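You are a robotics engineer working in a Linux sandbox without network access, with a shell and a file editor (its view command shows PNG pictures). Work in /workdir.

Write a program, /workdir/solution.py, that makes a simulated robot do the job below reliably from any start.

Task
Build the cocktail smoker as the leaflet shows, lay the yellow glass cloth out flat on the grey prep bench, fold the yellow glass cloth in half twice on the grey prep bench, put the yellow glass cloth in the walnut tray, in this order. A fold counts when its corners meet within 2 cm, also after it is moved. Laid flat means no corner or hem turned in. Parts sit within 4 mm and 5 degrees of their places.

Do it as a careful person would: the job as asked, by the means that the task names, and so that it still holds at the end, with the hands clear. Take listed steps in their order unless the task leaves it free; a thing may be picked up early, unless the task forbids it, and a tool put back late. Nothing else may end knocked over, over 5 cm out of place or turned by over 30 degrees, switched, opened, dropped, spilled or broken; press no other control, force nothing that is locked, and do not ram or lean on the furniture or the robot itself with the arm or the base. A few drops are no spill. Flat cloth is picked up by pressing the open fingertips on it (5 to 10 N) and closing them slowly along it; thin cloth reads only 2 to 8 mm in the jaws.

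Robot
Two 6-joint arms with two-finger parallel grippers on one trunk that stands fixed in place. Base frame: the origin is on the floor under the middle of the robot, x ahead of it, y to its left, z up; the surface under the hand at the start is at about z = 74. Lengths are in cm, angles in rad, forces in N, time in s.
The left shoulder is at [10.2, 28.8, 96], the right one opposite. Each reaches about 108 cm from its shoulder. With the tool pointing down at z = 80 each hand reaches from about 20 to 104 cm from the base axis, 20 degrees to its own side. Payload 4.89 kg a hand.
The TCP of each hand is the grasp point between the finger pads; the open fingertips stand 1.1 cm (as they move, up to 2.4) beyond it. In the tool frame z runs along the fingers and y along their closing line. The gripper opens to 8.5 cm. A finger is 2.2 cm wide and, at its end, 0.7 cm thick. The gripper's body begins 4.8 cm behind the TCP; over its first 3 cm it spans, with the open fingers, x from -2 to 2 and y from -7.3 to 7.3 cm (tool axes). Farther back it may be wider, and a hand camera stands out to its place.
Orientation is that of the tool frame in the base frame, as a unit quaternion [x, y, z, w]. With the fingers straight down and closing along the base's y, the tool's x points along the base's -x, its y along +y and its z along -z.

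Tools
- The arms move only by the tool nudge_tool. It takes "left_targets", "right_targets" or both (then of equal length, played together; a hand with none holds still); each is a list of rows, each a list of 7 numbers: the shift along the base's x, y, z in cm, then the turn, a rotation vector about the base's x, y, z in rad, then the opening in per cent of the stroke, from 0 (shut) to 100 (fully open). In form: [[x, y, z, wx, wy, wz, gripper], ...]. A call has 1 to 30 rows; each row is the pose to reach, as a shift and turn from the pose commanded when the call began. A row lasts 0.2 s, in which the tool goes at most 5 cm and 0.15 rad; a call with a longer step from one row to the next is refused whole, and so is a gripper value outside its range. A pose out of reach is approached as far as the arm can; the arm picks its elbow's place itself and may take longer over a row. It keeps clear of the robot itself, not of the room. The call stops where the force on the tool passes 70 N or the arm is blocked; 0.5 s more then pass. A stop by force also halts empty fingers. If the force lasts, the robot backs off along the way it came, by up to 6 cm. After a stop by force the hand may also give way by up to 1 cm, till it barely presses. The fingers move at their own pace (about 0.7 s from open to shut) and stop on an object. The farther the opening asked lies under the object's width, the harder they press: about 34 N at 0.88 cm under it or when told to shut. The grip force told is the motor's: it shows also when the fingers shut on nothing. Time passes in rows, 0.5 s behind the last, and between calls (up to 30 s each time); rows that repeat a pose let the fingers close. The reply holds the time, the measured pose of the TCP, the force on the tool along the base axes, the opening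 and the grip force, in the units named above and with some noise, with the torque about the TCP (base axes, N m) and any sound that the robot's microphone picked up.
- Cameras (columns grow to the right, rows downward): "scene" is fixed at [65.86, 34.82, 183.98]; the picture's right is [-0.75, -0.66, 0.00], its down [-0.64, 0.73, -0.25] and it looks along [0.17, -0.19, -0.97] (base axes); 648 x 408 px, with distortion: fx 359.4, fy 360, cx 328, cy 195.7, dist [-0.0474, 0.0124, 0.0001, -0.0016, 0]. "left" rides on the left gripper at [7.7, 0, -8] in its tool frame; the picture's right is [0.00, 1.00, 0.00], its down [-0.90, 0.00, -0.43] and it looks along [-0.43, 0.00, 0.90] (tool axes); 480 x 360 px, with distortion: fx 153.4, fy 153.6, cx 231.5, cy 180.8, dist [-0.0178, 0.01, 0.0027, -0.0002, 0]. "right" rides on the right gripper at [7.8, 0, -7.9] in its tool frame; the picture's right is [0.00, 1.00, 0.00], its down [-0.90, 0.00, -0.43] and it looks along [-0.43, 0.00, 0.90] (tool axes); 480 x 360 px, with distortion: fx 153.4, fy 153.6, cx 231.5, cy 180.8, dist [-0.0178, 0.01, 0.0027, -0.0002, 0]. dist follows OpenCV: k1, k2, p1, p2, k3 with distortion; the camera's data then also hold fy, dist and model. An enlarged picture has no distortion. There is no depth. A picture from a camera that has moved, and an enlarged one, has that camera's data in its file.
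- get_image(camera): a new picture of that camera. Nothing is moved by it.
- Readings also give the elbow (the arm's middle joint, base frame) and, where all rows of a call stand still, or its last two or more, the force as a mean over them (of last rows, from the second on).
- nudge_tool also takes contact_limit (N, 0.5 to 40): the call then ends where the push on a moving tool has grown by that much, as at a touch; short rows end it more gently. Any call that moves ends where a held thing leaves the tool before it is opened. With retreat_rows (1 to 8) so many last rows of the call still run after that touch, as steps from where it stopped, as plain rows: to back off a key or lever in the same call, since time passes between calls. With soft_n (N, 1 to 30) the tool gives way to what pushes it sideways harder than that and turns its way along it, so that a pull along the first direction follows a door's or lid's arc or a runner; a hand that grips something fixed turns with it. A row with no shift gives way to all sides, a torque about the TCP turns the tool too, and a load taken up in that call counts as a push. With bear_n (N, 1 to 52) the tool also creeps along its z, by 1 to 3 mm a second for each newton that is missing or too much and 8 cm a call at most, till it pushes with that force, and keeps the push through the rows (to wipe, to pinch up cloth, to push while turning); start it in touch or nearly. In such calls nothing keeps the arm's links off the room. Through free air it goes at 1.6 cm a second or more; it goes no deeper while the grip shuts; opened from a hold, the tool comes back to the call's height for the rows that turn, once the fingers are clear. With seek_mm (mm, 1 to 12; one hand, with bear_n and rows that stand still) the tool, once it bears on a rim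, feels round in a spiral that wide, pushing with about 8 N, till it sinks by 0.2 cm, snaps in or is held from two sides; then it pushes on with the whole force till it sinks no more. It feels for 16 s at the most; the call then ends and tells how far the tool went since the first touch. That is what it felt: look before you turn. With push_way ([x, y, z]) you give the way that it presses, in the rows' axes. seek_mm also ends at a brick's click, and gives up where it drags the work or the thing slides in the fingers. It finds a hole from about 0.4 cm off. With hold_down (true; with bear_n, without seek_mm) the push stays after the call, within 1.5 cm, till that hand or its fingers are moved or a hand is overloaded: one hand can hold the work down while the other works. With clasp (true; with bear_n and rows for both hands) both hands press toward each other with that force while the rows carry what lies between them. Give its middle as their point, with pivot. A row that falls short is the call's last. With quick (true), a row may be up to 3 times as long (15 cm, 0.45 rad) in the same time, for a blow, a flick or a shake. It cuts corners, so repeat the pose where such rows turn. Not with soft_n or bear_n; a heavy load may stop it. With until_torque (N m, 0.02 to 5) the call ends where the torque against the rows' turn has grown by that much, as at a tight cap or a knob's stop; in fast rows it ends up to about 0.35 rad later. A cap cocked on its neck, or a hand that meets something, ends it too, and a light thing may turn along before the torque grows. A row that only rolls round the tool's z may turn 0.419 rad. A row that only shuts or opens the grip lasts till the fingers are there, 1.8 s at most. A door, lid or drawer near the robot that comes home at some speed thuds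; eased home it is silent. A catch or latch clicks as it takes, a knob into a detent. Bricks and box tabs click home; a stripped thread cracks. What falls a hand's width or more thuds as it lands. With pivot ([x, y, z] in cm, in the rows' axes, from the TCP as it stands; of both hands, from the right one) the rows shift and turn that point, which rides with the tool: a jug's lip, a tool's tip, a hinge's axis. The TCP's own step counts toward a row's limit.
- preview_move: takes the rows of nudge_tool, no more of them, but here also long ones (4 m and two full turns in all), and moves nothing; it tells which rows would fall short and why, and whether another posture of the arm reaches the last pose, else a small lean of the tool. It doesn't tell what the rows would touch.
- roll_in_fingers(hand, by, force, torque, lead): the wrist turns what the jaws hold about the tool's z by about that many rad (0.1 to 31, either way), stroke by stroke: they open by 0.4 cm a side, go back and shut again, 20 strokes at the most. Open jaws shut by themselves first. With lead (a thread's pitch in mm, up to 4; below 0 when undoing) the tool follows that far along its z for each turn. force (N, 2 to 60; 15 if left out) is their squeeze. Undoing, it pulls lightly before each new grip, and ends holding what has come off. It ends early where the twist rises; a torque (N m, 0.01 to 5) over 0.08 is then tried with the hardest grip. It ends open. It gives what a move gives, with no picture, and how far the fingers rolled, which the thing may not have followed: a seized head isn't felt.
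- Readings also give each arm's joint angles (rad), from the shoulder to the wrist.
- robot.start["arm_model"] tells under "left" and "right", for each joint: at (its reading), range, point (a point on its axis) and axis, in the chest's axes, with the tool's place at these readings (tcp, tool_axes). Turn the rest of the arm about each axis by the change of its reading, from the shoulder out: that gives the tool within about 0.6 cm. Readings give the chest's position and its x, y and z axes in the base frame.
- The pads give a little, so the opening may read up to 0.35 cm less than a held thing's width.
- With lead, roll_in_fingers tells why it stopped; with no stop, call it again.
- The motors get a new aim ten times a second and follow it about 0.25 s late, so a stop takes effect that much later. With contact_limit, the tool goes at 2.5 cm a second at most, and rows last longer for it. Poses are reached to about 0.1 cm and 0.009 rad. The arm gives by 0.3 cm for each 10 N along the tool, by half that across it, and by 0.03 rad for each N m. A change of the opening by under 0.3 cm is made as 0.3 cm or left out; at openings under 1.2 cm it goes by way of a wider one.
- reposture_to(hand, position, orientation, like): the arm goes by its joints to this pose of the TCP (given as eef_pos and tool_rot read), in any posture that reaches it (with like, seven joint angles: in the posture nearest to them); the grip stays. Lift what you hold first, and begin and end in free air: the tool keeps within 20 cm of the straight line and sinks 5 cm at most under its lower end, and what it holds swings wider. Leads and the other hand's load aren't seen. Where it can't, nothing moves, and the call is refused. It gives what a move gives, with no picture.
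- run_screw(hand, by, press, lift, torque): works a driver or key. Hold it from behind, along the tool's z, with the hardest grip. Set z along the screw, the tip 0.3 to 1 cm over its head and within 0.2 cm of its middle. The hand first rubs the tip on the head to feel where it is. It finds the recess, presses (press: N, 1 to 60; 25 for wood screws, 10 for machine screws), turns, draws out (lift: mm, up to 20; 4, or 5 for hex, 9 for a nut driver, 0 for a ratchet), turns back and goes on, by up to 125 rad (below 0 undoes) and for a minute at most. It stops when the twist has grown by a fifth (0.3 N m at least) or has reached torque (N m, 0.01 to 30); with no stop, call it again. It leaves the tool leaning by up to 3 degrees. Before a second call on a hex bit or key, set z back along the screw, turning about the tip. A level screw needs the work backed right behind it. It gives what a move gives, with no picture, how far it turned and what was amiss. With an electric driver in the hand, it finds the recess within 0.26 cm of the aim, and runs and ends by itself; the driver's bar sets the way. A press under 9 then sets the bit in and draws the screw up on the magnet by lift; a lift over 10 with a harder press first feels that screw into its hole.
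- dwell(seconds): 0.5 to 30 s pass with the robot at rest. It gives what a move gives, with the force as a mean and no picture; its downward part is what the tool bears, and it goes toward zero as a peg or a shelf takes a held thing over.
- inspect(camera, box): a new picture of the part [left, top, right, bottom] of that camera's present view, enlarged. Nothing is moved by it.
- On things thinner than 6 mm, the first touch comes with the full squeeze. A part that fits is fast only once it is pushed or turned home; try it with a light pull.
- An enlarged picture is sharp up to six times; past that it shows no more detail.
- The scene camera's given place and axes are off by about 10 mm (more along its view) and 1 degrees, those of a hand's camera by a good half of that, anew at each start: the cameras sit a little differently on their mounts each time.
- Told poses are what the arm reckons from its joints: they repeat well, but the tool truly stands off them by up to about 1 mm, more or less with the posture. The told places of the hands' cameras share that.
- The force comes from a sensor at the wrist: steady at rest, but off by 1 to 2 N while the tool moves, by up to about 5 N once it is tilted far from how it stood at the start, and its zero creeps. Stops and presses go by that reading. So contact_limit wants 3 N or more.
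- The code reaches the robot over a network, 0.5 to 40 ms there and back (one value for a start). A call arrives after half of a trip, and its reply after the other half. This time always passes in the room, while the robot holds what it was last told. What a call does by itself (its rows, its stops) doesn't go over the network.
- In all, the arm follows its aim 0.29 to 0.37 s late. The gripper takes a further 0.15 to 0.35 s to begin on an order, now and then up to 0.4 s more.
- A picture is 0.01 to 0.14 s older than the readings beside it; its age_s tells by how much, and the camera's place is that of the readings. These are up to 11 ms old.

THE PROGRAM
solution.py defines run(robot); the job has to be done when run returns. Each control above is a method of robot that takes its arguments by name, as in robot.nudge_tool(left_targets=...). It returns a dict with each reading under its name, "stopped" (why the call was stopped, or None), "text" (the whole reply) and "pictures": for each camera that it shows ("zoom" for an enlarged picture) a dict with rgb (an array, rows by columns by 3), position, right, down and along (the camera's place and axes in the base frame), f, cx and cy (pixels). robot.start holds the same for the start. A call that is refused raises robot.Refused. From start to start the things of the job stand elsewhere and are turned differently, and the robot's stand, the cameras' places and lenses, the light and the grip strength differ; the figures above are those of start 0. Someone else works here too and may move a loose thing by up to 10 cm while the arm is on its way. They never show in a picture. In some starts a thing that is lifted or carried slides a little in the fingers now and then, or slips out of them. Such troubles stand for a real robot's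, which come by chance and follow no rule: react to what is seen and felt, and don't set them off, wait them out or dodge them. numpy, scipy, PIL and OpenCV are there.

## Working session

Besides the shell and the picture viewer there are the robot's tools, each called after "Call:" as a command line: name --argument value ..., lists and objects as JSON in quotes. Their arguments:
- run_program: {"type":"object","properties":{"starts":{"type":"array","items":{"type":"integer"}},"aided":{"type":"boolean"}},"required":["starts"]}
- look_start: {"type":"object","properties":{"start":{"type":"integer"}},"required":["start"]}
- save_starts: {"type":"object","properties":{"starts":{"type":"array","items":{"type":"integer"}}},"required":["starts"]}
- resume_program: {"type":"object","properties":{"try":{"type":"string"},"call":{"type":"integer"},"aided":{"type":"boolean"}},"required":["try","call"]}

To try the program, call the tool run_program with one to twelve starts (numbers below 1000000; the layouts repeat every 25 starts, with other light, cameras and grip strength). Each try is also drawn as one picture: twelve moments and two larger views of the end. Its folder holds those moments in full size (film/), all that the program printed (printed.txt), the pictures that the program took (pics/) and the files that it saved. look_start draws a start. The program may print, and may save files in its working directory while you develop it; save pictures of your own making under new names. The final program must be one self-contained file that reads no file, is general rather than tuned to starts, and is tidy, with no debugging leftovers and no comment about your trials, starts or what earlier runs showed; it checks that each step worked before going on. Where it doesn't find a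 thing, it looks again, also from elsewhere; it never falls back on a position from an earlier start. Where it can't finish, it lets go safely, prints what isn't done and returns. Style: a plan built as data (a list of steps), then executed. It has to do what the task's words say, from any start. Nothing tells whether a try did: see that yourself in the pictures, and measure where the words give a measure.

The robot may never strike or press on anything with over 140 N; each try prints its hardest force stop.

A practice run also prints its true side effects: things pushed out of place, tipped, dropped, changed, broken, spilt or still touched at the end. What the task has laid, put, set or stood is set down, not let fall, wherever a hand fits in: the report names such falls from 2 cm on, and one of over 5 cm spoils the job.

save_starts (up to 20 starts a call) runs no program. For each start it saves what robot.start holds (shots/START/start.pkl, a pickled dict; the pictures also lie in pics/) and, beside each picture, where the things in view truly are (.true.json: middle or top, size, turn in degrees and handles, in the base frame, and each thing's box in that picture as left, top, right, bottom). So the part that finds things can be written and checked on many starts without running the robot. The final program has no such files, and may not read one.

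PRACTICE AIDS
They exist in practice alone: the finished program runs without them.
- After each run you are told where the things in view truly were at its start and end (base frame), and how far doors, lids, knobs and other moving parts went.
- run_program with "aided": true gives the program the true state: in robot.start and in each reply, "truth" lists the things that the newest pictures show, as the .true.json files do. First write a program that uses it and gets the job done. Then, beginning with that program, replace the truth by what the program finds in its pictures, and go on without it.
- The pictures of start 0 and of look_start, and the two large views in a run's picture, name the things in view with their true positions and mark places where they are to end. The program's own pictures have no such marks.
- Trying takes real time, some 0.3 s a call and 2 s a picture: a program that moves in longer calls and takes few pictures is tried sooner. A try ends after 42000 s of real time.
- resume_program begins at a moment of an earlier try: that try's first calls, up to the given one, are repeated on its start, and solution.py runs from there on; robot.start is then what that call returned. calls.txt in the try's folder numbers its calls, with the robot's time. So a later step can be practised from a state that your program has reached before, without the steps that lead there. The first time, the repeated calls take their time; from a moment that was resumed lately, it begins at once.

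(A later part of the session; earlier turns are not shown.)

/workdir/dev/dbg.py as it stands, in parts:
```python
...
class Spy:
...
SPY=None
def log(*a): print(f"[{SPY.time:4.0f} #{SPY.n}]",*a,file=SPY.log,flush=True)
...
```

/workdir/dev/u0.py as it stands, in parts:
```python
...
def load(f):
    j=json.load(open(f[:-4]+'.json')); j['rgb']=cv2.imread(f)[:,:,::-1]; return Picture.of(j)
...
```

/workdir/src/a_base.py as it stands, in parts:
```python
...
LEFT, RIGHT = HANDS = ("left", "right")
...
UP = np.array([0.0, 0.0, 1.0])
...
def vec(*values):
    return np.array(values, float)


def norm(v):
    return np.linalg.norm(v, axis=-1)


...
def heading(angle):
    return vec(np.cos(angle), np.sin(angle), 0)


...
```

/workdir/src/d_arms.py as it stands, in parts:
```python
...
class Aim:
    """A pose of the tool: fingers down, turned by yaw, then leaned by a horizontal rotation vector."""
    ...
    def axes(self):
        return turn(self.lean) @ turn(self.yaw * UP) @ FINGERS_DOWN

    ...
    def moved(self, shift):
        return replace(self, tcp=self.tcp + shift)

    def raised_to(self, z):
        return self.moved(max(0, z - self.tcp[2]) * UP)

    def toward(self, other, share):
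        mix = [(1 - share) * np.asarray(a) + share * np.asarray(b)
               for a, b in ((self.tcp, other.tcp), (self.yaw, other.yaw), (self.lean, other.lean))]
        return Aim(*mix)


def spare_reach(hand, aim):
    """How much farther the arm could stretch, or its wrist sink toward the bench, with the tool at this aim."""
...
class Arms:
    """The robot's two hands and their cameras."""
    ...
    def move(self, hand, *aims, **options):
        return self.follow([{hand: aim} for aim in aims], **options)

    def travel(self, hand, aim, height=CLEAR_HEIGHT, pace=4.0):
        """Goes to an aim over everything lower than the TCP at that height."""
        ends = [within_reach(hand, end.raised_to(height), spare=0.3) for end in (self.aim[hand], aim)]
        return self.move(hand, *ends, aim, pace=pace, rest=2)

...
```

View /workdir/runs/078_start10/film.png

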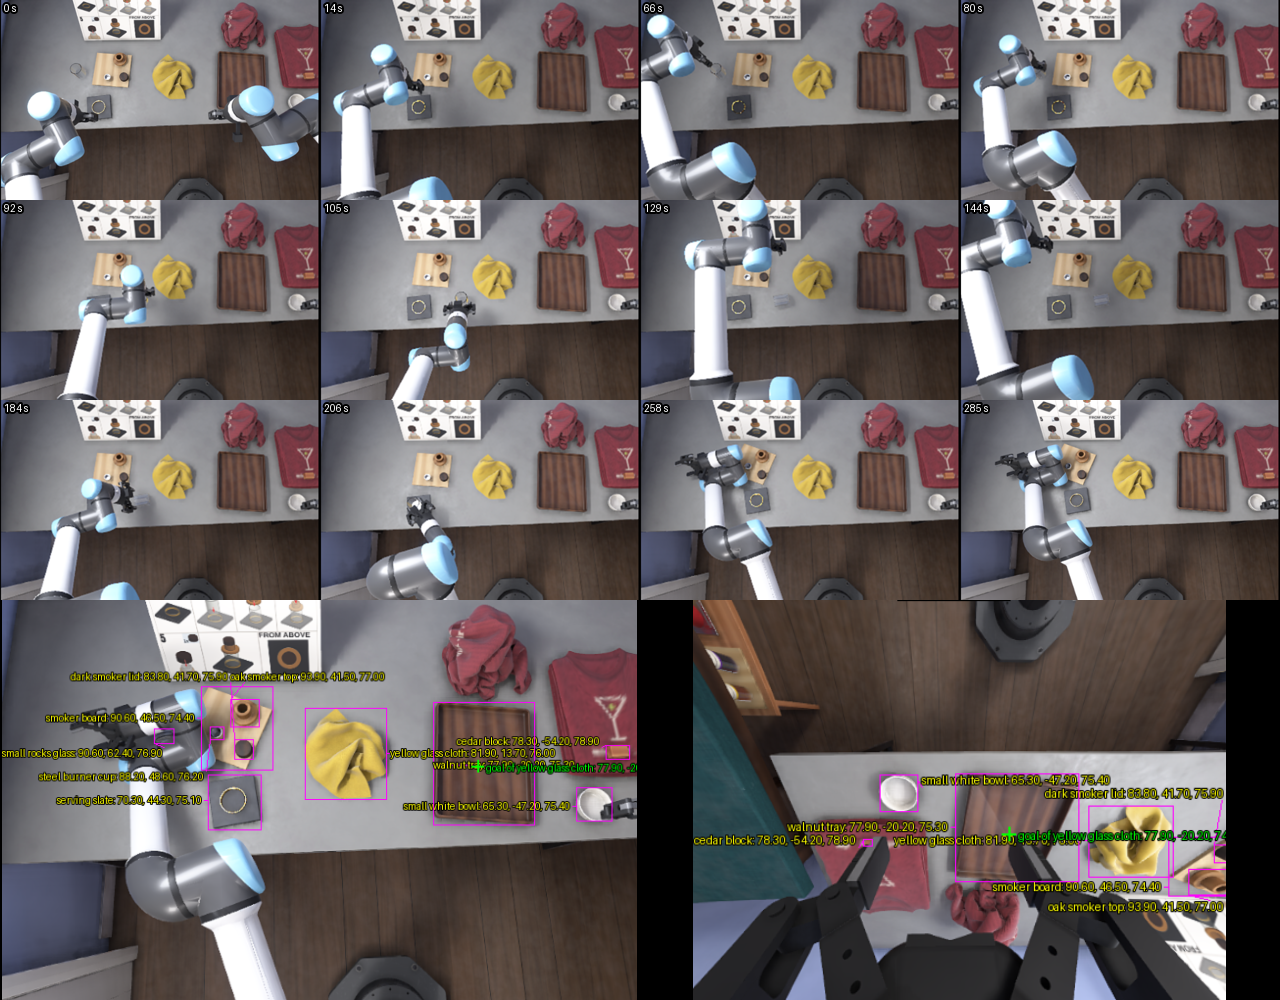

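```bash
cd /workdir; cat src/a_base.py src/d_arms.py; sed -n 40,80p runs/078_start10/calls.txt | cut -c1-330
```

```text
"""Builds the cocktail smoker, lays the glass cloth flat, folds it twice and puts it in the tray.

Lengths are in cm, angles in rad, forces in N; places are in the robot's base frame.
"""
from contextlib import suppress
from dataclasses import dataclass, replace
from functools import cached_property
from typing import Callable

import cv2
import numpy as np
from scipy import linalg, ndimage
from scipy.spatial.transform import Rotation

LEFT, RIGHT = HANDS = ("left", "right")
BENCH = 74.0
UP = np.array([0.0, 0.0, 1.0])
ARM_BASE = {LEFT: np.array([6.0, 42.0, 96.0]), RIGHT: np.array([6.0, -42.0, 96.0])}


class Trouble(Exception):
    """A step can't be finished."""


class OutOfReach(Trouble):
    """An arm can't get to a place."""


# ---------------------------------------------------------------- geometry

def vec(*values):
    return np.array(values, float)


def norm(v):
    return np.linalg.norm(v, axis=-1)


def unit(v):
    return v / np.maximum(norm(v), 1e-9)[..., None]


def level(v):
    """The horizontal part of a vector."""
    return vec(v[0], v[1], 0)


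def at_height(point, z):
    return vec(point[0], point[1], z)


def heading(angle):
    return vec(np.cos(angle), np.sin(angle), 0)


def bearing(v):
    return np.arctan2(v[1], v[0])


def wrap(angle, period=2 * np.pi):
    return (angle + period / 2) % period - period / 2


def angle_between(a, b):
    return np.arctan2(norm(np.cross(a, b)), a @ b)


def turn(rotation_vector):
    return Rotation.from_rotvec(rotation_vector).as_matrix()


def swing(a, b):
    """The rotation vector of the shortest turn from direction a to direction b."""
    return unit(np.cross(a, b)) * angle_between(a, b)


def leaning(angle, toward):
    """The unit vector that leans from the vertical by an angle toward a bearing."""
    return np.cos(angle) * UP + np.sin(angle) * heading(toward)


# ---------------------------------------------------------------- the arms

STROKE = 8.5
FINGERS_DOWN = np.diag([-1.0, 1.0, -1.0])
CLEAR_HEIGHT = BENCH + 20


def finger_length(opening):
    """How far the fingertips stand beyond the TCP."""
    return 2.4 - 1.3 * ((opening - 0.5) / 8) ** 2


@dataclass(frozen=True)
class Aim:
    """A pose of the tool: fingers down, turned by yaw, then leaned by a horizontal rotation vector."""
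    tcp: np.ndarray
    yaw: float = 0.0
    lean: np.ndarray = (0.0, 0.0, 0.0)

    @staticmethod
    def of(tcp, axes, yaw_near=0.0):
        lean = swing(-UP, axes[:, 2])
        yaw = bearing(-turn(-lean) @ axes[:, 0])
        return Aim(tcp, yaw_near + wrap(yaw - yaw_near), lean)

    @cached_property
    def axes(self):
        return turn(self.lean) @ turn(self.yaw * UP) @ FINGERS_DOWN

    def point(self, local):
        return self.tcp + local @ self.axes.T

    def moved(self, shift):
        return replace(self, tcp=self.tcp + shift)

    def raised_to(self, z):
        return self.moved(max(0, z - self.tcp[2]) * UP)

    def toward(self, other, share):
        mix = [(1 - share) * np.asarray(a) + share * np.asarray(b)
               for a, b in ((self.tcp, other.tcp), (self.yaw, other.yaw), (self.lean, other.lean))]
        return Aim(*mix)


def spare_reach(hand, aim):
    """How much farther the arm could stretch, or its wrist sink toward the bench, with the tool at this aim."""
    wrist = aim.point(vec(0, 0, -24.2)) - ARM_BASE[hand]
    outward = heading(bearing(wrist) + np.arcsin(min(1, 13.4 / norm(wrist[:2]))) * (1 if hand == LEFT else -1))
    wrist = wrist - 10 * unit(np.cross(aim.axes[:, 2], np.cross(UP, outward)))
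    stretch = 81.7 - np.hypot(wrist @ outward, wrist[2])
    x, _, z = ARM_BASE[hand] + wrist
    return min(stretch, max(z - (BENCH + 10), 47 - x))


def within_reach(hand, aim, pivot=0.0, spare=1.0, level_jaws=False):
    """The aim, leaned outward about a point on the tool's axis as little as the arm needs;
    with level_jaws only about the jaws' closing line."""
    pivot = vec(0, 0, pivot)
    outward = np.cross(-UP, unit(level(aim.tcp - ARM_BASE[hand])))
    if level_jaws:
        outward = aim.axes[:, 1] * np.sign(aim.axes[:, 1] @ outward)
    for angle in np.arange(0, 0.8 if level_jaws else 1.2, 0.02):
        axes = turn(angle * outward) @ aim.axes
        leaned = Aim.of(aim.point(pivot) - axes @ pivot, axes, aim.yaw)
        if spare_reach(hand, leaned) > spare:
            return leaned
    raise OutOfReach(f"the {hand} hand can't reach {np.round(aim.tcp)}")


class Arms:
    """The robot's two hands and their cameras."""

    def __init__(self, robot):
        self.robot = robot
        self.aim, self.opening, self.force = {}, {}, {}
        self.read(robot.start)
        self.grip = dict(self.opening)
        self.mount = {hand: np.zeros(6) for hand in HANDS}
        self.cameras = {}
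        for hand in HANDS:
            picture, aim = self.plain(hand), self.aim[hand]
            self.cameras[hand] = replace(picture, eye=(picture.eye - aim.tcp) @ aim.axes, axes=aim.axes.T @ picture.axes)

    def read(self, reply):
        for hand, sign in zip(HANDS, (1, -1)):
            joints = reply[f"{hand}_joint angles"]
            axes = Rotation.from_quat(reply[f"{hand}_tool_rot"]).as_matrix()
            self.aim[hand] = Aim.of(vec(*reply[f"{hand}_eef_pos"]), axes, sign * (joints[6] - joints[0]))
            self.opening[hand] = reply[f"{hand}_opening"]
            self.force[hand] = vec(*reply.get(f"{hand}_mean force", reply[f"{hand}_contact_force"]))

    def play(self, rows, **options):
        """Plays rows (aim, opening) for each hand named; tells why they were stopped, if they were."""
        for first in range(0, max(map(len, rows.values())), 30):
            targets = {}
            for hand, all_rows in rows.items():
                start = self.aim[hand] if first == 0 else all_rows[first - 1][0]
                targets[f"{hand}_targets"] = [
                    [*map(float, aim.tcp - start.tcp),
                     *map(float, Rotation.from_matrix(aim.axes @ start.axes.T).as_rotvec()),
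                     float(np.clip(100 * opening / STROKE, 0, 100))]
                    for aim, opening in all_rows[first:first + 30]]
                self.grip[hand] = all_rows[first:first + 30][-1][1]
            reply = self.robot.nudge_tool(**targets, **options)
            self.read(reply)
            if reply["stopped"]:
                return reply["stopped"]
        return None

    def follow(self, way, pace=4.0, rest=1, **options):
        """Moves through a list of {hand: aim} at pace cm a row; tells why it was stopped, if it was."""
        last = {hand: self.aim[hand] for hand in way[0]}
        rows = {hand: [] for hand in last}
        for goals in way:
            count = int(np.ceil(max(max(norm(goal.tcp - last[hand].tcp) / pace, 0.01,
                                        np.hypot(goal.yaw - last[hand].yaw, norm(np.subtract(goal.lean, last[hand].lean))) / 0.12)
                                    for hand, goal in goals.items())))
            for hand, goal in goals.items():
                rows[hand] += [(last[hand].toward(goal, (i + 1) / count), self.grip[hand]) for i in range(count)]
            last = goals
        return self.play({hand: r + r[-1:] * rest for hand, r in rows.items()}, **options)

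    def move(self, hand, *aims, **options):
        return self.follow([{hand: aim} for aim in aims], **options)

    def travel(self, hand, aim, height=CLEAR_HEIGHT, pace=4.0):
        """Goes to an aim over everything lower than the TCP at that height."""
        ends = [within_reach(hand, end.raised_to(height), spare=0.3) for end in (self.aim[hand], aim)]
        return self.move(hand, *ends, aim, pace=pace, rest=2)

    def feel(self, hand, aim, pace, force=4.0):
        """Moves toward an aim till something is touched; tells how far short of it the hand is."""
        self.move(hand, aim, pace=pace, rest=0, contact_limit=force)
        return norm(aim.tcp - self.aim[hand].tcp)

    def jaws(self, opening, *hands):
        self.play({hand: [(self.aim[hand], opening)] for hand in hands})

    def press(self, aims, force, openings):
        """Bears down with the fingertips while the hands follow {hand: aims} and the jaws those openings."""
        return self.play({hand: list(zip(way, openings)) for hand, way in aims.items()},
                         bear_n=force, push_way=[0, 0, -1])

    def plain(self, hand):
        return Picture.of(self.robot.get_image(camera=hand)["pictures"][hand])

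    def zoom(self, hand, box):
        return Picture.of(self.robot.inspect(camera=hand, box=[int(x) for x in box])["pictures"]["zoom"])

    def camera(self, hand):
        """The hand's camera as it stands, without a new picture."""
        camera, aim = self.cameras[hand], self.aim[hand]
        return replace(camera, eye=aim.point(camera.eye), axes=aim.axes @ camera.axes).mounted(self.mount[hand])

    def close_up(self, hand, point, radius):
        """An enlarged picture of what lies within radius of a point."""
        camera = self.camera(hand)
        half = camera.f * radius / max(norm(point - camera.eye) - radius / 2, 1)
        size = vec(*camera.rgb.shape[1::-1])
        middle = camera.pixels(point).clip(20, size - 20)
        return self.zoom(hand, [*(middle - half).clip(0), *np.minimum(middle + half, size)]).mounted(self.mount[hand])

    def overview(self, hand):
        """A sharp picture of all that the camera sees above the fingers."""
        height, width = self.cameras[hand].rgb.shape[:2]
        tiles = [self.zoom(hand, vec(column, row, column + 1, row + 1) * np.tile([width, height], 2) / 3)
                 for row in range(2) for column in range(3)]
        return mosaic(self.plain(hand), tiles).mounted(self.mount[hand])

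    def viewpoint(self, hand, point, distance, toward, slant, pitch, roll=0.0):
        """The aim from which the camera sees a point from that distance, looking toward a bearing at a slant
        from the vertical, with the tool pitched and rolled so much; both slant more where reach is short."""
        for more in np.arange(0, 1, 0.05):
            lean = -(pitch + more) * heading(toward + np.pi / 2) + roll * heading(toward)
            eye = point + distance * leaning(slant + more, toward + np.pi)
            aim = Aim(eye - Aim(eye, toward, lean).axes @ self.cameras[hand].eye, toward, lean)
            if spare_reach(hand, aim) > 1:
                return aim
        raise OutOfReach(f"the {hand} camera can't get near {np.round(point)}")

40 81.4 s nudge_tool
41 85.9 s nudge_tool
42 88.6 s nudge_tool
43 90.1 s nudge_tool
44 91.5 s nudge_tool
45 92.8 s nudge_tool
46 95.5 s nudge_tool
47 95.5 s inspect
48 99.4 s nudge_tool
49 99.5 s inspect
50 104.2 s nudge_tool
51 105.3 s nudge_tool
52 105.3 s inspect
53 108.3 s nudge_tool
54 108.3 s inspect
55 110.5 s nudge_tool
56 111.6 s nudge_tool
57 116.7 s nudge_tool
58 119.2 s nudge_tool
59 120.5 s nudge_tool
60 122.2 s nudge_tool
61 123.2 s nudge_tool
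62 128.5 s nudge_tool
63 128.6 s get_image
64 131.8 s nudge_tool
65 131.9 s inspect
66 135.8 s nudge_tool
67 135.8 s inspect
68 140.8 s nudge_tool
69 140.8 s inspect
70 140.9 s inspect
71 140.9 s inspect
72 141.0 s inspect
73 141.0 s inspect
74 141.1 s inspect
75 141.1 s get_image
76 144.1 s nudge_tool
77 144.1 s inspect
78 144.2 s inspect
79 144.2 s inspect
80 144.3 s inspect
```

```bash
cd /workdir; cat dev/r4.py; cat dev/dbg.py; cat dev/r24.py; cat src/h_plan.py
```

```text
def begin(robot):
    global SPY
    robot=SPY=Spy(robot)
    arms=Arms(robot); smoker=Smoker(arms); cloth=Cloth(arms,smoker); f=f'/workdir/dev/state_{START}.pkl'
    if (robot.start['time']>1 or P.get('quick')) and os.path.exists(f):
        arms.mount[LEFT],cloth.edge,cloth.room,cloth.stack,m=pickle.load(open(f,'rb')); cloth.place=Box(m,0,CLOTH); cloth.lane=cloth.free_y(min(5,cloth.stack[1]-31),CLOTH[1]/2+2); return cloth
    arms.travel(RIGHT,PARKED[RIGHT])
    robot.get_image(camera='scene'); slate=vec(*SPY.truth['serving slate']['centre'])
    smoker.true_camera(Pose(at_height(slate,75.4),UP))
    cloth.choose_place()
    try: pickle.dump((arms.mount[LEFT],cloth.edge,cloth.room,cloth.stack,cloth.place.middle),open(f,'wb'))
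    except Exception as e: log(e)
    return cloth
def rel(pairs):
    C,_=corners_true(); return ' '.join(str(np.round(C[i]-C[j],1)) for i,j in pairs)
def links(hand,aim):
    sg=SIDE[hand]; B=ARM_BASE[hand]; z=aim.axes[:,2]
    W3=aim.tcp-24.2*z; w=W3-B
    u=heading(bearing(w)+sg*np.arcsin(13.3/norm(w[:2]))); s=-sg*np.cross(UP,u)
    a5=unit(np.cross(z,np.cross(UP,u))); W2=W3-10*a5; W1=W2-13.3*s
    d=W1-B; r=min(norm(d),81.69); al=np.arctan2(d[2],d@u)+np.arccos((42.5**2+r*r-39.2**2)/(2*42.5*r))
    E=B+42.5*(np.cos(al)*u+np.sin(al)*UP)
    P=aim.point
    return {'upper':(B+13.8*s,E+13.8*s,5.4),'elbow':(E+16*s,E,6.2),'fore':(E+.7*s,W1+.7*s,4.2),'w1':(W1-2*s,W2,4.2),'w2':(W2-3*a5,W3,4.2),
            'w3':(W3-3*z,aim.tcp-11*z,4.2),'grip':(P(vec(0,-4.5,-7)),P(vec(0,4.5,-7)),2.5),'cam':(P(vec(0,0,-9)),P(vec(7.7,0,-9)),2.8),'fing':(P(vec(0,0,-5)),P(vec(0,0,1)),1.4)}
T=np.linspace(0,1,25)[:,None]
def gap(aims):
    L,R=(links(h,aims[h]) for h in HANDS)
    return min((round(float(norm((a+T*(b-a))[:,None]-(c+T*(d-c))).min()-r-q),1),k,m) for k,(a,b,r) in L.items() for m,(c,d,q) in R.items())
def stackgap(aims,xy):
    out=[]
    for h in aims:
        for k,(a,b,r) in links(h,aims[h]).items():
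            p=a+T*(b-a); out.append((round(float((distance_to_cylinder(p,Pose(vec(*xy,74),UP),4.8,14.4)-r).min()),1),h,k))
    return min(out)

_play=Arms.play
def play(self,rows,**o):
    n=max(map(len,rows.values())); g=[];k=[]
    sl=SPY.truth.get('serving slate')
    for i in list(range(0,n,2))+[n-1]:
        a={h:rows[h][i][0] if h in rows else self.aim[h] for h in HANDS}
        g.append(gap(a))
        if sl and CHECK[0]: k.append(stackgap(a,sl['centre'][:2]))
    if min(g)[0]<3.5: log('   ARMGAP',min(g))
    if k and min(k)[0]<3: log('   STACKGAP',min(k))
    return _play(self,rows,**o)
Arms.play=play
CHECK=[0]


import time, traceback, pickle
np.set_printoptions(precision=2, suppress=True, linewidth=170)
class Spy:
    def __init__(s, robot):
        s.robot=robot; s.start=robot.start; s.Refused=robot.Refused; s.truth={}; s.t0=time.time(); s.time=0; s.n=0; s.last=None; s.see(robot.start)
        s.log=open('log.txt','w')
    def see(s,r):
        for x in r.get('truth') or []: s.truth[x['name']]=x
        s.time=r.get('time',s.time); s.last=r
        return r
    def __getattr__(s,name):
        def f(**kw):
            r=s.see(getattr(s.robot,name)(**kw))
            if name not in('get_image','inspect','preview_move'): s.n+=1
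            if r.get('stopped') and 'as much as was asked' not in r['stopped']: log('   STOP',r['stopped'][:150])
            if 'sound' in r or 'thud' in r.get('text',''): log('   SOUND',[l for l in r['text'].split('\n') if 'sound' in l or 'thud' in l])
            return r
        return f
SPY=None
def log(*a): print(f"[{SPY.time:4.0f} #{SPY.n}]",*a,file=SPY.log,flush=True)
TRUE={'glass':'small rocks glass','oak top':'oak smoker top','burner cup':'steel burner cup','lid':'dark smoker lid',"slate's ring":'serving slate'}
def note(tag,part,pose,*more):
    x=SPY.truth.get(TRUE[part.name]); m=pose.at(part.height/2)
    t=f" err {m-np.array(x['centre'])} tilt {x['tilt']}" if x and tag!='lowered' else ''
    log(f"{tag:8s}{part.name:12s} {m} t{np.degrees(pose.tilt):.0f} s{pose.support:.2f}{t}",*[np.round(v,2) for v in more])
FITS=FITTINGS
def stack_errors():
    t=SPY.truth; b=np.array(t['serving slate']['centre'])
    return ' '.join(f"{np.array(t[TRUE[f.part.name]]['centre'])-b}/{t[TRUE[f.part.name]]['tilt']}" for f in FITS)
import os
START=int(os.getcwd().split('start')[-1]); NPIC=[0]
def corners_true():
    c=SPY.truth['yellow glass cloth']; return np.array(c['own_corners']),c['lies_open']
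def gaps():
    C,_=corners_true(); return [round(float(norm(C[i]-C[j])),1) for i,j in ((0,1),(2,3),(0,3),(1,2),(0,2),(1,3))]
def trace(tag,*a):
    if tag in('pinched','lifted','turned','laid','eased','packet'):
        SPY.get_image(camera='scene'); C,o=corners_true(); a=(*a,C.tolist(),o)
    log(tag,*[np.round(x,2) if isinstance(x,(float,np.ndarray)) else x for x in a])
def show(v):
    o=v.outline
    C,op=corners_true()
    if o is None: return log('no outline')
    log(f'look area {o.area:.0f} box {o.box.middle[:2]} {o.box.bearing:.2f} {o.box.size}',[(c.point[:2].round(1).tolist(),round(float(c.flaw),2)) for c in v.corners[:4]],'TRUE',C.tolist(),op,gaps())

import json
P=json.load(open('/workdir/dev/par.json'))
RNG=np.random.default_rng(START)
DATA=[]
_bf=best_fit
def best_fit(part,pictures,guesses,floor=0.0):
    r=_bf(part,pictures,guesses,floor)
    if len(pictures)==2 and pictures[0].f>600 and part is not RING:
        DATA.append((part.name,[(p.rgb,p.eye,p.axes,p.f,p.centre) for p in pictures],guesses[0].foot,guesses[0].axis,floor,dict(SPY.truth.get(TRUE[part.name],{}))))
        pickle.dump(DATA,open('data.pkl','wb')); note('fit',part,r,r.evidence)
    return r
def wrapm(name,tell):
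    f=getattr(Smoker,name)
    def g(s,*a,**k):
        r=f(s,*a,**k); log(name,*tell(s,r,*a,**k)); return r
    setattr(Smoker,name,g)
def A(a): return None if a is None else (a.tcp.round(1),round(float(a.yaw),2),round(float(np.asarray(a.lean)@heading(a.yaw+np.pi/2)),2))
wrapm('plan_grasp',lambda s,r,p,g,pose:(A(r),))
wrapm('plan_setting',lambda s,r,*a:(A(r),))
wrapm('pick',lambda s,r,*a,**k:(r is not None,s.arms.opening[LEFT]))
wrapm('stays',lambda s,r,p:(p.name,r))
_feel=Arms.feel
def feel(s,*a,**k):
    r=_feel(s,*a,**k); log('feel',round(r,2)); return r
Arms.feel=feel
def flipped(part,grip,pose): return Grip(grip.width,part.height-grip.height,grip.depth),Pose(pose.at(part.height),-pose.axis)
def topple(sm,f,inverted):
    part,arms=f.part,sm.arms
    first=sm.locate(part)
    spot=bare_place(sm.first_pictures[0])+vec(*RNG.uniform(-2,2,2),0)
    if part is GLASS:
        held=sm.pick(part,f.grip,first,False); aim=sm.plan_setting(part,held,spot+part.height/2*UP,0); sm.carry(part,f.grip,held,aim.moved(2*UP)); arms.feel(LEFT,aim.moved(-0.4*UP),0.3)
        sm.poses[part]=Pose(spot,UP); sm.let_go(7.5)
    for stage in range(1+inverted):
        for _ in range(3):
            pose=sm.locate(part) if stage or _ or part is GLASS else first
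            grip,pose=flipped(part,replace(f.foot_grip,depth=0.3) if stage or part is TOP else replace(f.grip,depth=0.4),pose)
            held=sm.pick(part,grip,pose,_>0)
            if held: break
        if stage: aim=sm.plan_setting(part,held,spot+part.height/2*UP,0)
        else:
            aim=sm.plan_setting(part,held,spot+part.radius*UP,np.pi/2)
            for _ in range(50*(not inverted)):
                yaw=RNG.uniform(-2.6,2.6); a=Aim(spot+part.radius*UP,yaw,(aim.lean@heading(aim.yaw+np.pi/2))*heading(yaw+np.pi/2)); a=a.moved(-a.axes@held.at(part.height/2))
                if sm.clearance(a,HAND_BODY,part)>1.5 and spare_reach(LEFT,a.moved(5*UP))>2: aim=a; break
        if not sm.carry(part,grip,held,aim.moved(2*UP)): log('slipped'); break
        arms.feel(LEFT,aim.moved(-0.4*UP),0.3)
        ax=-aim.axes@held.axis; mid=aim.point(held.at(part.height/2))
        sm.poses[part]=Pose(mid-part.height/2*ax,ax); sm.let_go(min(STROKE,grip.width+1.6))
    sm.poses[part]=first
    arms.travel(LEFT,OVERVIEWS[0]); SPY.get_image(camera='left'); t=SPY.truth[TRUE[part.name]]; log('TOPPLED',part.name,t['centre'],t['tilt'],t['yaw'])
def run(robot):
    global SPY
    robot=SPY=Spy(robot)
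    try:
        arms=Arms(robot); sm=Smoker(arms); arms.travel(RIGHT,PARKED[RIGHT]); sm.survey()
        todo=P['topple'][str(START)]
        for k,f in enumerate(FITTINGS):
            if todo[k]!='-':
                try: topple(sm,f,todo[k]=='i')
                except Exception as e: log('TOPPLE FAILED',repr(e)); sm.put_back()
            sm.add(f); log('ADDED',f.part.name)
        SPY.get_image(camera='scene'); log('SMOKER',stack_errors())
    except Exception as e: print('TROUBLE',repr(e)); log(traceback.format_exc())


# ---------------------------------------------------------------- the plan

@dataclass(frozen=True)
class Step:
    """A step of the job. Where the cloth gets rumpled in it, the job goes on from the step named by back_to."""
    name: str
    action: Callable
    arguments: tuple = ()
    back_to: str = ""


def make_plan(smoker, cloth):
    flat = "lay the cloth out flat"
    glass, top, cup, lid = FITTINGS
    return [
        Step("take the right hand out of the way", cloth.park, (RIGHT,)),
        Step("find the smoker's parts", smoker.survey),
        Step("stand the glass in the slate's ring", smoker.add, (glass,)),
        Step("set the oak top on the glass", smoker.add, (top,)),
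        Step("put the burner cup in the oak top", smoker.add, (cup,)),
        Step("put the lid on the burner cup", smoker.add, (lid,)),
        Step("find room for the cloth", cloth.choose_place),
        Step(flat, cloth.lay_flat),
        Step("fold the cloth in half", cloth.fold, (FIRST_FOLD,), back_to=flat),
        Step("fold the cloth in half again", cloth.fold, (SECOND_FOLD,), back_to=flat),
        Step("put the cloth in the tray", cloth.put_away, back_to=flat),
    ]


def run(robot):
    arms = Arms(robot)
    smoker = Smoker(arms)
    cloth = Cloth(arms, smoker)
    plan = make_plan(smoker, cloth)
    names = [step.name for step in plan]
    done, fresh_starts = 0, 3
    while done < len(plan):
        step = plan[done]
        try:
            step.action(*step.arguments)
            done += 1
        except (Trouble, robot.Refused) as trouble:
            print(f"Couldn't {step.name}: {trouble}.")
            if not (free_hands(robot, smoker, cloth) and isinstance(trouble, Rumpled) and step.back_to and fresh_starts):
                print("Not done:", "; ".join(names[done:]))
                return
            done, fresh_starts = names.index(step.back_to), fresh_starts - 1
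    free_hands(robot, smoker, cloth)
    print("The job is done.")


def free_hands(robot, smoker, cloth):
    """Sets down what is held and takes both hands clear; tells whether that worked."""
    try:
        smoker.put_back()
        cloth.put_down()
        return True
    except (Trouble, robot.Refused) as trouble:
        print(f"Couldn't clear the hands: {trouble}.")
        return False
```

```bash
cd /workdir; cat runs/078_start10/printed.txt | cut -c1-600 | head -30; sed -n 80,175p runs/078_start10/calls.txt | grep nudge | tr '\n' ';'; ls runs/078_start10/film; python3 - <<'E'
import pickle,glob
f=sorted(glob.glob('shots/*/start.pkl'))[0]
s=pickle.load(open(f,'rb'))
for j in s['arm_model']['left'].items(): print(j)
print([k for k in s])
E
```

```text
TROUBLE Trouble("the glass wasn't found")
84 173.4 s nudge_tool;86 177.4 s nudge_tool;88 182.2 s nudge_tool;89 183.5 s nudge_tool;91 186.3 s nudge_tool;93 188.5 s nudge_tool;94 189.6 s nudge_tool;95 194.9 s nudge_tool;96 196.4 s nudge_tool;97 197.6 s nudge_tool;98 199.7 s nudge_tool;99 201.2 s nudge_tool;100 203.3 s nudge_tool;101 204.8 s nudge_tool;102 206.1 s nudge_tool;103 208.1 s nudge_tool;104 209.6 s nudge_tool;105 211.7 s nudge_tool;106 213.1 s nudge_tool;107 214.4 s nudge_tool;108 216.5 s nudge_tool;109 218.0 s nudge_tool;110 221.3 s nudge_tool;111 222.1 s nudge_tool;112 223.0 s nudge_tool;113 224.3 s nudge_tool;114 225.4 s nudge_tool;115 226.9 s nudge_tool;116 227.7 s nudge_tool;117 229.2 s nudge_tool;118 230.7 s nudge_tool;119 232.1 s nudge_tool;121 233.7 s nudge_tool;123 235.5 s nudge_tool;131 237.8 s nudge_tool;139 258.4 s nudge_tool;147 259.9 s nudge_tool;155 283.1 s nudge_tool;163 284.7 s nudge_tool;00_0s.png
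01_14s.png
02_66s.png
03_80s.png
04_92s.png
05_105s.png
06_129s.png
07_144s.png
08_184s.png
09_206s.png
10_258s.png
11_285s.png
('at', [-0.30456, 0.08203, 0.0, 1.72892, 1.80886, 1.57272, -0.30665])
('range', [[-2.96706, 2.96706], [-1.65806, 1.95477], [0.0, 0.0], [0.03491, 2.86234], [-1.15192, 4.76475], [-2.96706, 2.96706], [-3.05433, 3.05433]])
('point', [[6.0, 42.0, 0.0], [10.14, 28.84, 0.0], [10.14, 28.84, 0.0], [9.53, 42.38, 42.36], [45.86, 53.8, 33.03], [49.66, 41.68, 33.03], [59.18, 44.69, 23.01]])
('axis', [[0.0, 0.0, -1.0], [-0.2999, 0.954, 0.0], [0.0, 0.0, 0.0], [-0.2999, 0.954, 0.0], [0.2999, -0.954, 0.0], [0.954, 0.2999, -0.0021], [0.0026, -0.0012, 1.0]])
('slides', [False, False, False, False, False, False, False])
('tcp', [59.14, 44.71, 8.81])
('tool_axes', [[-1.0, 0.002, 0.0026], [0.002, 1.0, 0.0012], [-0.0026, 0.0012, -1.0]])
['stopped', 'text', 'time', 'left_eef_pos', 'left_tool_rot', 'left_contact_force', 'left_ft_torque', 'left_opening', 'left_finger_force', 'left_joint angles', 'left_elbow', 'right_eef_pos', 'right_tool_rot', 'right_contact_force', 'right_ft_torque', 'right_opening', 'right_finger_force', 'right_joint angles', 'right_elbow', 'chest position', 'chest axes', 'pictures', 'arm_model']
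```

```bash
cd /workdir; cat dev/b.sh; cat > dev/r25.py <<'E'
def run(robot):
    global SPY
    robot=SPY=Spy(robot)
    arms=Arms(robot); arms.grip[LEFT]=0
    log('start',robot.start['left_joint angles'],arms.aim[LEFT].tcp,arms.aim[LEFT].yaw,arms.aim[LEFT].lean)
    now=arms.aim[LEFT]
    aim=Aim(vec(67.1,52.8,80.7+3.3),-1.69,1.12*heading(-1.69+np.pi/2))
    log('spare',spare_reach(LEFT,aim))
    up=now.raised_to(88); arms.move(LEFT,up)
    for s in np.linspace(0.125,1,8):
        a=up.toward(aim.raised_to(88),s); st=arms.aim[LEFT]
        row=[[*map(float,a.tcp-st.tcp),*map(float,Rotation.from_matrix(a.axes@st.axes.T).as_rotvec()),0]]
        log('PREVIEW',robot.preview_move(left_targets=row)['text'][:400])
        arms.move(LEFT,a); r=SPY.last
        log(round(s,2),r['left_joint angles'],'short',round(float(norm(a.tcp-arms.aim[LEFT].tcp)),2),r['text'][:300].replace('\n',' | '))
    robot.get_image(camera='scene')
E
dev/b.sh dev/r25.py
```

```text
#!/bin/bash
cat /workdir/src/[a-x]*.py /workdir/dev/dbg.py "$@" > /workdir/solution.py; python3 -m py_compile /workdir/solution.py
```

Call:
resume_program --try "078_start10" --call 109 --aided true

```text
start 10: the program ran to its end; ended at 230 s after 20 calls; force stops 0; side effects: smk glass is still touched; picture: runs/079_start10/film.png
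truly, at the start (base frame, cm): serving slate middle [67.2, 53.3, 75.1], turned 4.0 degrees; small rocks glass middle [86.1, 63.8, 77.8], turned 22.0 degrees; oak smoker top middle [92.3, 42.7, 77.0], turned -8.0 degrees; steel burner cup middle [82.3, 48.8, 76.2], turned 99.0 degrees; dark smoker lid middle [82.5, 40.6, 75.9], turned -144.0 degrees; yellow glass cloth middle [81.9, 13.7, 76.0], its own corners [[84.1, 5.0, 74.1], [72.7, 12.8, 74.4], [70.1, 9.4, 74.4], [95.0, 17.1, 74.1]], 34% lying open; grey prep bench top [96.8, 17.3, 74.0], turned -90.0 degrees; cloth tray top [77.9, -20.2, 74.6], turned -97.0 degrees; smoker board middle [87.2, 47.0, 74.4], turned -97.0 degrees; walnut tray middle [77.9, -20.2, 75.3], turned -97.0 degrees
truly, at the end (base frame, cm): serving slate middle [67.2, 53.4, 75.1], turned 4.0 degrees; small rocks glass middle [67.2, 53.7, 86.4], turned 103.0 degrees; oak smoker top middle [92.3, 42.7, 77.0], turned -8.0 degrees; steel burner cup middle [82.3, 48.8, 76.2], turned 99.0 degrees; dark smoker lid middle [82.5, 40.6, 75.9], turned -144.0 degrees; yellow glass cloth middle [81.9, 13.7, 76.0], its own corners [[84.1, 5.0, 74.1], [72.7, 12.8, 74.4], [70.1, 9.4, 74.4], [95.0, 17.1, 74.1]], 34% lying open; grey prep bench top [96.8, 17.3, 74.0], turned -90.0 degrees; cloth tray top [77.9, -20.2, 74.6], turned -97.0 degrees; smoker board middle [87.2, 47.0, 74.4], turned -97.0 degrees; small white bowl middle [65.3, -47.2, 75.4], turned 180.0 degrees; cedar block middle [78.3, -54.2, 78.9], turned -90.0 degrees; walnut tray middle [77.9, -20.2, 75.3], turned -97.0 degrees
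```

```bash
cd /workdir; cat runs/079_start10/log.txt | cut -c1-620
```

```text
[ 218 #0] start [-0.258, 0.833, 0.0, 2.173, 4.091, 1.929, -2.95] [66.74 52.94 84.06] -2.4727008253323013 [ 0.69 -0.89  0.  ]
[ 218 #0] spare 7.358545044619888
[ 219 #1] PREVIEW every row is in reach
[ 220 #2] 0.12 [-0.222, 0.702, 0.0, 2.169, 3.894, 2.026, -2.866] short 0.06 time: 220.5 | left_eef_pos: [66.8, 52.89, 87.95] | left_tool_rot: [0.796, 0.317, 0.482, -0.184] | left_contact_force: [2.7, -1.0, -0.7] | left_ft_torque: [-0.07, 0.25, 0.33] | left_opening: 5.67 | left_finger_force: 40.1 | left_joint angles: [-0.222, 0.702, 0.0, 2.169, 3.894, 2.026, -2.866] | left_elbow: [32.9, 47.
[ 220 #2] PREVIEW every row is in reach
[ 222 #3] 0.25 [-0.185, 0.682, 0.0, 2.133, 3.765, 2.135, -2.756] short 0.07 time: 221.8 | left_eef_pos: [66.85, 52.97, 88.02] | left_tool_rot: [0.784, 0.363, 0.462, -0.202] | left_contact_force: [3.7, -1.4, 0.0] | left_ft_torque: [-0.11, 0.36, 0.47] | left_opening: 5.67 | left_finger_force: 40.4 | left_joint angles: [-0.185, 0.682, 0.0, 2.133, 3.765, 2.135, -2.756] | left_elbow: [32.51, 46
[ 222 #3] PREVIEW every row is in reach
[ 223 #4] 0.38 [-0.15, 0.675, 0.0, 2.093, 3.639, 2.239, -2.646] short 0.04 time: 223.1 | left_eef_pos: [66.89, 52.85, 87.99] | left_tool_rot: [0.769, 0.403, 0.443, -0.225] | left_contact_force: [3.2, -1.0, -0.1] | left_ft_torque: [-0.12, 0.3, 0.4] | left_opening: 5.67 | left_finger_force: 40.6 | left_joint angles: [-0.15, 0.675, 0.0, 2.093, 3.639, 2.239, -2.646] | left_elbow: [32.41, 45.2
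[ 223 #4] PREVIEW every row is in reach
[ 224 #5] 0.5 [-0.124, 0.675, 0.0, 2.054, 3.517, 2.332, -2.536] short 0.0 time: 224.4 | left_eef_pos: [66.92, 52.87, 88.0] | left_tool_rot: [0.75, 0.439, 0.428, -0.248] | left_contact_force: [2.7, -1.4, -0.5] | left_ft_torque: [-0.1, 0.22, 0.39] | left_opening: 5.67 | left_finger_force: 40.8 | left_joint angles: [-0.124, 0.675, 0.0, 2.054, 3.517, 2.332, -2.536] | left_elbow: [32.4, 44.6,
[ 224 #5] PREVIEW every row is in reach
[ 226 #6] 0.62 [-0.098, 0.677, 0.0, 2.011, 3.377, 2.424, -2.407] short 0.05 time: 225.8 | left_eef_pos: [66.92, 52.86, 87.99] | left_tool_rot: [0.727, 0.474, 0.415, -0.274] | left_contact_force: [2.9, -1.3, -0.1] | left_ft_torque: [-0.14, 0.24, 0.41] | left_opening: 5.67 | left_finger_force: 40.4 | left_joint angles: [-0.098, 0.677, 0.0, 2.011, 3.377, 2.424, -2.407] | left_elbow: [32.57, 4
[ 226 #6] PREVIEW every row is in reach
[ 227 #7] 0.75 [-0.079, 0.679, 0.0, 1.967, 3.227, 2.501, -2.267] short 0.03 time: 227.1 | left_eef_pos: [67.0, 52.86, 88.0] | left_tool_rot: [0.702, 0.508, 0.403, -0.296] | left_contact_force: [2.4, -1.7, -0.2] | left_ft_torque: [-0.09, 0.16, 0.35] | left_opening: 5.67 | left_finger_force: 40.4 | left_joint angles: [-0.079, 0.679, 0.0, 1.967, 3.227, 2.501, -2.267] | left_elbow: [32.7, 43.4
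[ 227 #7] PREVIEW every row is in reach
[ 228 #8] 0.88 [-0.058, 0.695, 0.0, 1.916, 3.079, 2.592, -2.105] short 0.1 time: 228.4 | left_eef_pos: [67.14, 52.78, 88.02] | left_tool_rot: [0.666, 0.538, 0.402, -0.325] | left_contact_force: [2.5, -1.6, -0.3] | left_ft_torque: [-0.11, 0.17, 0.33] | left_opening: 5.67 | left_finger_force: 41.2 | left_joint angles: [-0.058, 0.695, 0.0, 1.916, 3.079, 2.592, -2.105] | left_elbow: [33.21, 4
[ 228 #8] PREVIEW every row is in reach
[ 230 #9] 1.0 [-0.047, 0.7, 0.0, 1.885, 2.944, 2.646, -1.981] short 0.03 time: 229.7 | left_eef_pos: [67.1, 52.81, 88.03] | left_tool_rot: [0.643, 0.556, 0.397, -0.346] | left_contact_force: [3.0, -1.8, 1.1] | left_ft_torque: [-0.29, 0.19, 0.39] | left_opening: 5.67 | left_finger_force: 40.4 | left_joint angles: [-0.047, 0.7, 0.0, 1.885, 2.944, 2.646, -1.981] | left_elbow: [33.4, 42.61,
```

```bash
cd /workdir; cat > dev/r25.py <<'E'
def run(robot):
    global SPY
    robot=SPY=Spy(robot)
    arms=Arms(robot); arms.grip[LEFT]=0
    def tell(tag,a):
        r=SPY.last; log(tag,r['left_joint angles'],'want',a.tcp,'got',arms.aim[LEFT].tcp,r['stopped'],'|',' | '.join(l for l in r['text'].split('\n') if not l.startswith(('left_','right_','chest','time')))[:700])
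    aim=Aim(vec(67.1,52.8,80.7),-1.69,1.12*heading(-1.69+np.pi/2))
    a=aim.moved(3.3*UP); arms.travel(LEFT,a,89.3,pace=3); tell('travel',a)
    a=aim.moved(2.5*UP); st=arms.aim[LEFT]
    row=[[*map(float,a.tcp-st.tcp),*map(float,Rotation.from_matrix(a.axes@st.axes.T).as_rotvec()),0]]
    log('PREVIEW',robot.preview_move(left_targets=row)['text'][:600])
    a=arms.aim[LEFT].moved(2*UP); arms.move(LEFT,a); tell('up2',a)
    a=arms.aim[LEFT].moved(10*UP); arms.move(LEFT,a); tell('up10',a)
    # out of reach, in free air
    arms.travel(RIGHT,Aim(vec(85,-20,115))); 
    for k in range(2):
        a=arms.aim[RIGHT].moved(vec(20,0,0)); arms.move(RIGHT,a); r=SPY.last; log('far',a.tcp,arms.aim[RIGHT].tcp,r['stopped'],' | '.join(l for l in r['text'].split('\n') if not l.startswith(('left_','right_','chest','time')))[:700])
    a=arms.aim[RIGHT].moved(vec(-5,0,0)); arms.move(RIGHT,a); r=SPY.last; log('back',a.tcp,arms.aim[RIGHT].tcp,arms.aim[RIGHT].lean,r['stopped'])
E
dev/b.sh dev/r25.py
```

```text
(no output)
```

Call:
resume_program --try "078_start10" --call 109 --aided true

```text
start 10: the program ran to its end; ended at 230 s after 10 calls; force stops 0; side effects: smk glass is still touched; picture: runs/080_start10/film.png
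truly, at the start (base frame, cm): serving slate middle [67.2, 53.3, 75.1], turned 4.0 degrees; small rocks glass middle [86.1, 63.8, 77.8], turned 22.0 degrees; oak smoker top middle [92.3, 42.7, 77.0], turned -8.0 degrees; steel burner cup middle [82.3, 48.8, 76.2], turned 99.0 degrees; dark smoker lid middle [82.5, 40.6, 75.9], turned -144.0 degrees; yellow glass cloth middle [81.9, 13.7, 76.0], its own corners [[84.1, 5.0, 74.1], [72.7, 12.8, 74.4], [70.1, 9.4, 74.4], [95.0, 17.1, 74.1]], 34% lying open; grey prep bench top [96.8, 17.3, 74.0], turned -90.0 degrees; cloth tray top [77.9, -20.2, 74.6], turned -97.0 degrees; smoker board middle [87.2, 47.0, 74.4], turned -97.0 degrees; walnut tray middle [77.9, -20.2, 75.3], turned -97.0 degrees
truly, at the end (base frame, cm): serving slate middle [67.2, 53.4, 75.1], turned 4.0 degrees; small rocks glass middle [67.3, 53.6, 87.7], turned 102.0 degrees; oak smoker top middle [92.3, 42.7, 77.0], turned -8.0 degrees; steel burner cup middle [82.3, 48.8, 76.2], turned 99.0 degrees; dark smoker lid middle [82.5, 40.6, 75.9], turned -144.0 degrees; yellow glass cloth middle [81.9, 13.7, 76.0], its own corners [[84.1, 5.0, 74.1], [72.7, 12.8, 74.4], [70.1, 9.4, 74.4], [95.0, 17.1, 74.1]], 34% lying open; grey prep bench top [96.8, 17.3, 74.0], turned -90.0 degrees; cloth tray top [77.9, -20.2, 74.6], turned -97.0 degrees; smoker board middle [87.2, 47.0, 74.4], turned -97.0 degrees; walnut tray middle [77.9, -20.2, 75.3], turned -97.0 degrees
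```

```bash
cd /workdir; cat runs/080_start10/log.txt | cut -c1-900
```

```text
[ 221 #1] travel [-0.047, 0.675, 0.0, 1.887, 2.937, 2.649, -1.993] want [67.1 52.8 84. ] got [67.07 52.84 89.34] None | left hand out of reach, approached as far as the arm can: row 13 (row 13: the arm would meet the robot's body; short by 2.7 cm and 0.017 rad) | left joints allow a turn about the tool's z of: [0.0, 0.0]
[ 221 #1] PREVIEW left hand would fall short: row 1 (row 1: the arm would meet the robot's body; short by 6.1 cm and 0.035 rad; no clear posture reaches the last pose from here; it does with the tool turned by [0.017, 0.122, 0.227] rad about the base axes)
[ 222 #2] up2 [-0.047, 0.675, 0.0, 1.887, 2.937, 2.648, -1.993] want [67.07 52.84 91.34] got [67.07 52.84 89.33] None | left hand out of reach, approached as far as the arm can: row 1 (row 1: the arm would meet the robot's body; short by 2.0 cm and 0.0 rad) | left joints allow a turn about the tool's z of: [0.0, 0.0]
[ 223 #3] up10 [-0.047, 0.675, 0.0, 1.887, 2.937, 2.648, -1.993] want [67.07 52.84 99.33] got [67.07 52.84 89.33] None | left hand out of reach, approached as far as the arm can: row 1 (row 1: the arm would meet the robot's body; short by 3.3 cm and 0.0 rad) | left joints allow a turn about the tool's z of: [0.0, 0.0]
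[ 227 #5] far [104.74 -20.01 114.82] [ 84.91 -20.06 114.79] None right hand out of reach, approached as far as the arm can: row 1 (row 1: joint 3 at its end (1 is at the shoulder); short by 3.8 cm and 0.0 rad) | right joints allow a turn about the tool's z of: [2.967, -3.142]
[ 228 #6] far [104.91 -20.06 114.79] [ 85.07 -20.1  114.69] None right hand out of reach, approached as far as the arm can: row 1 (row 1: joint 3 at its end (1 is at the shoulder); short by 3.8 cm and 0.0 rad) | right joints allow a turn about the tool's z of: [2.967, -3.142]
[ 230 #7] back [ 80.07 -20.1  114.69] [ 80.03 -20.13 114.69] [ 0.01 -0.04  0.  ] None
```

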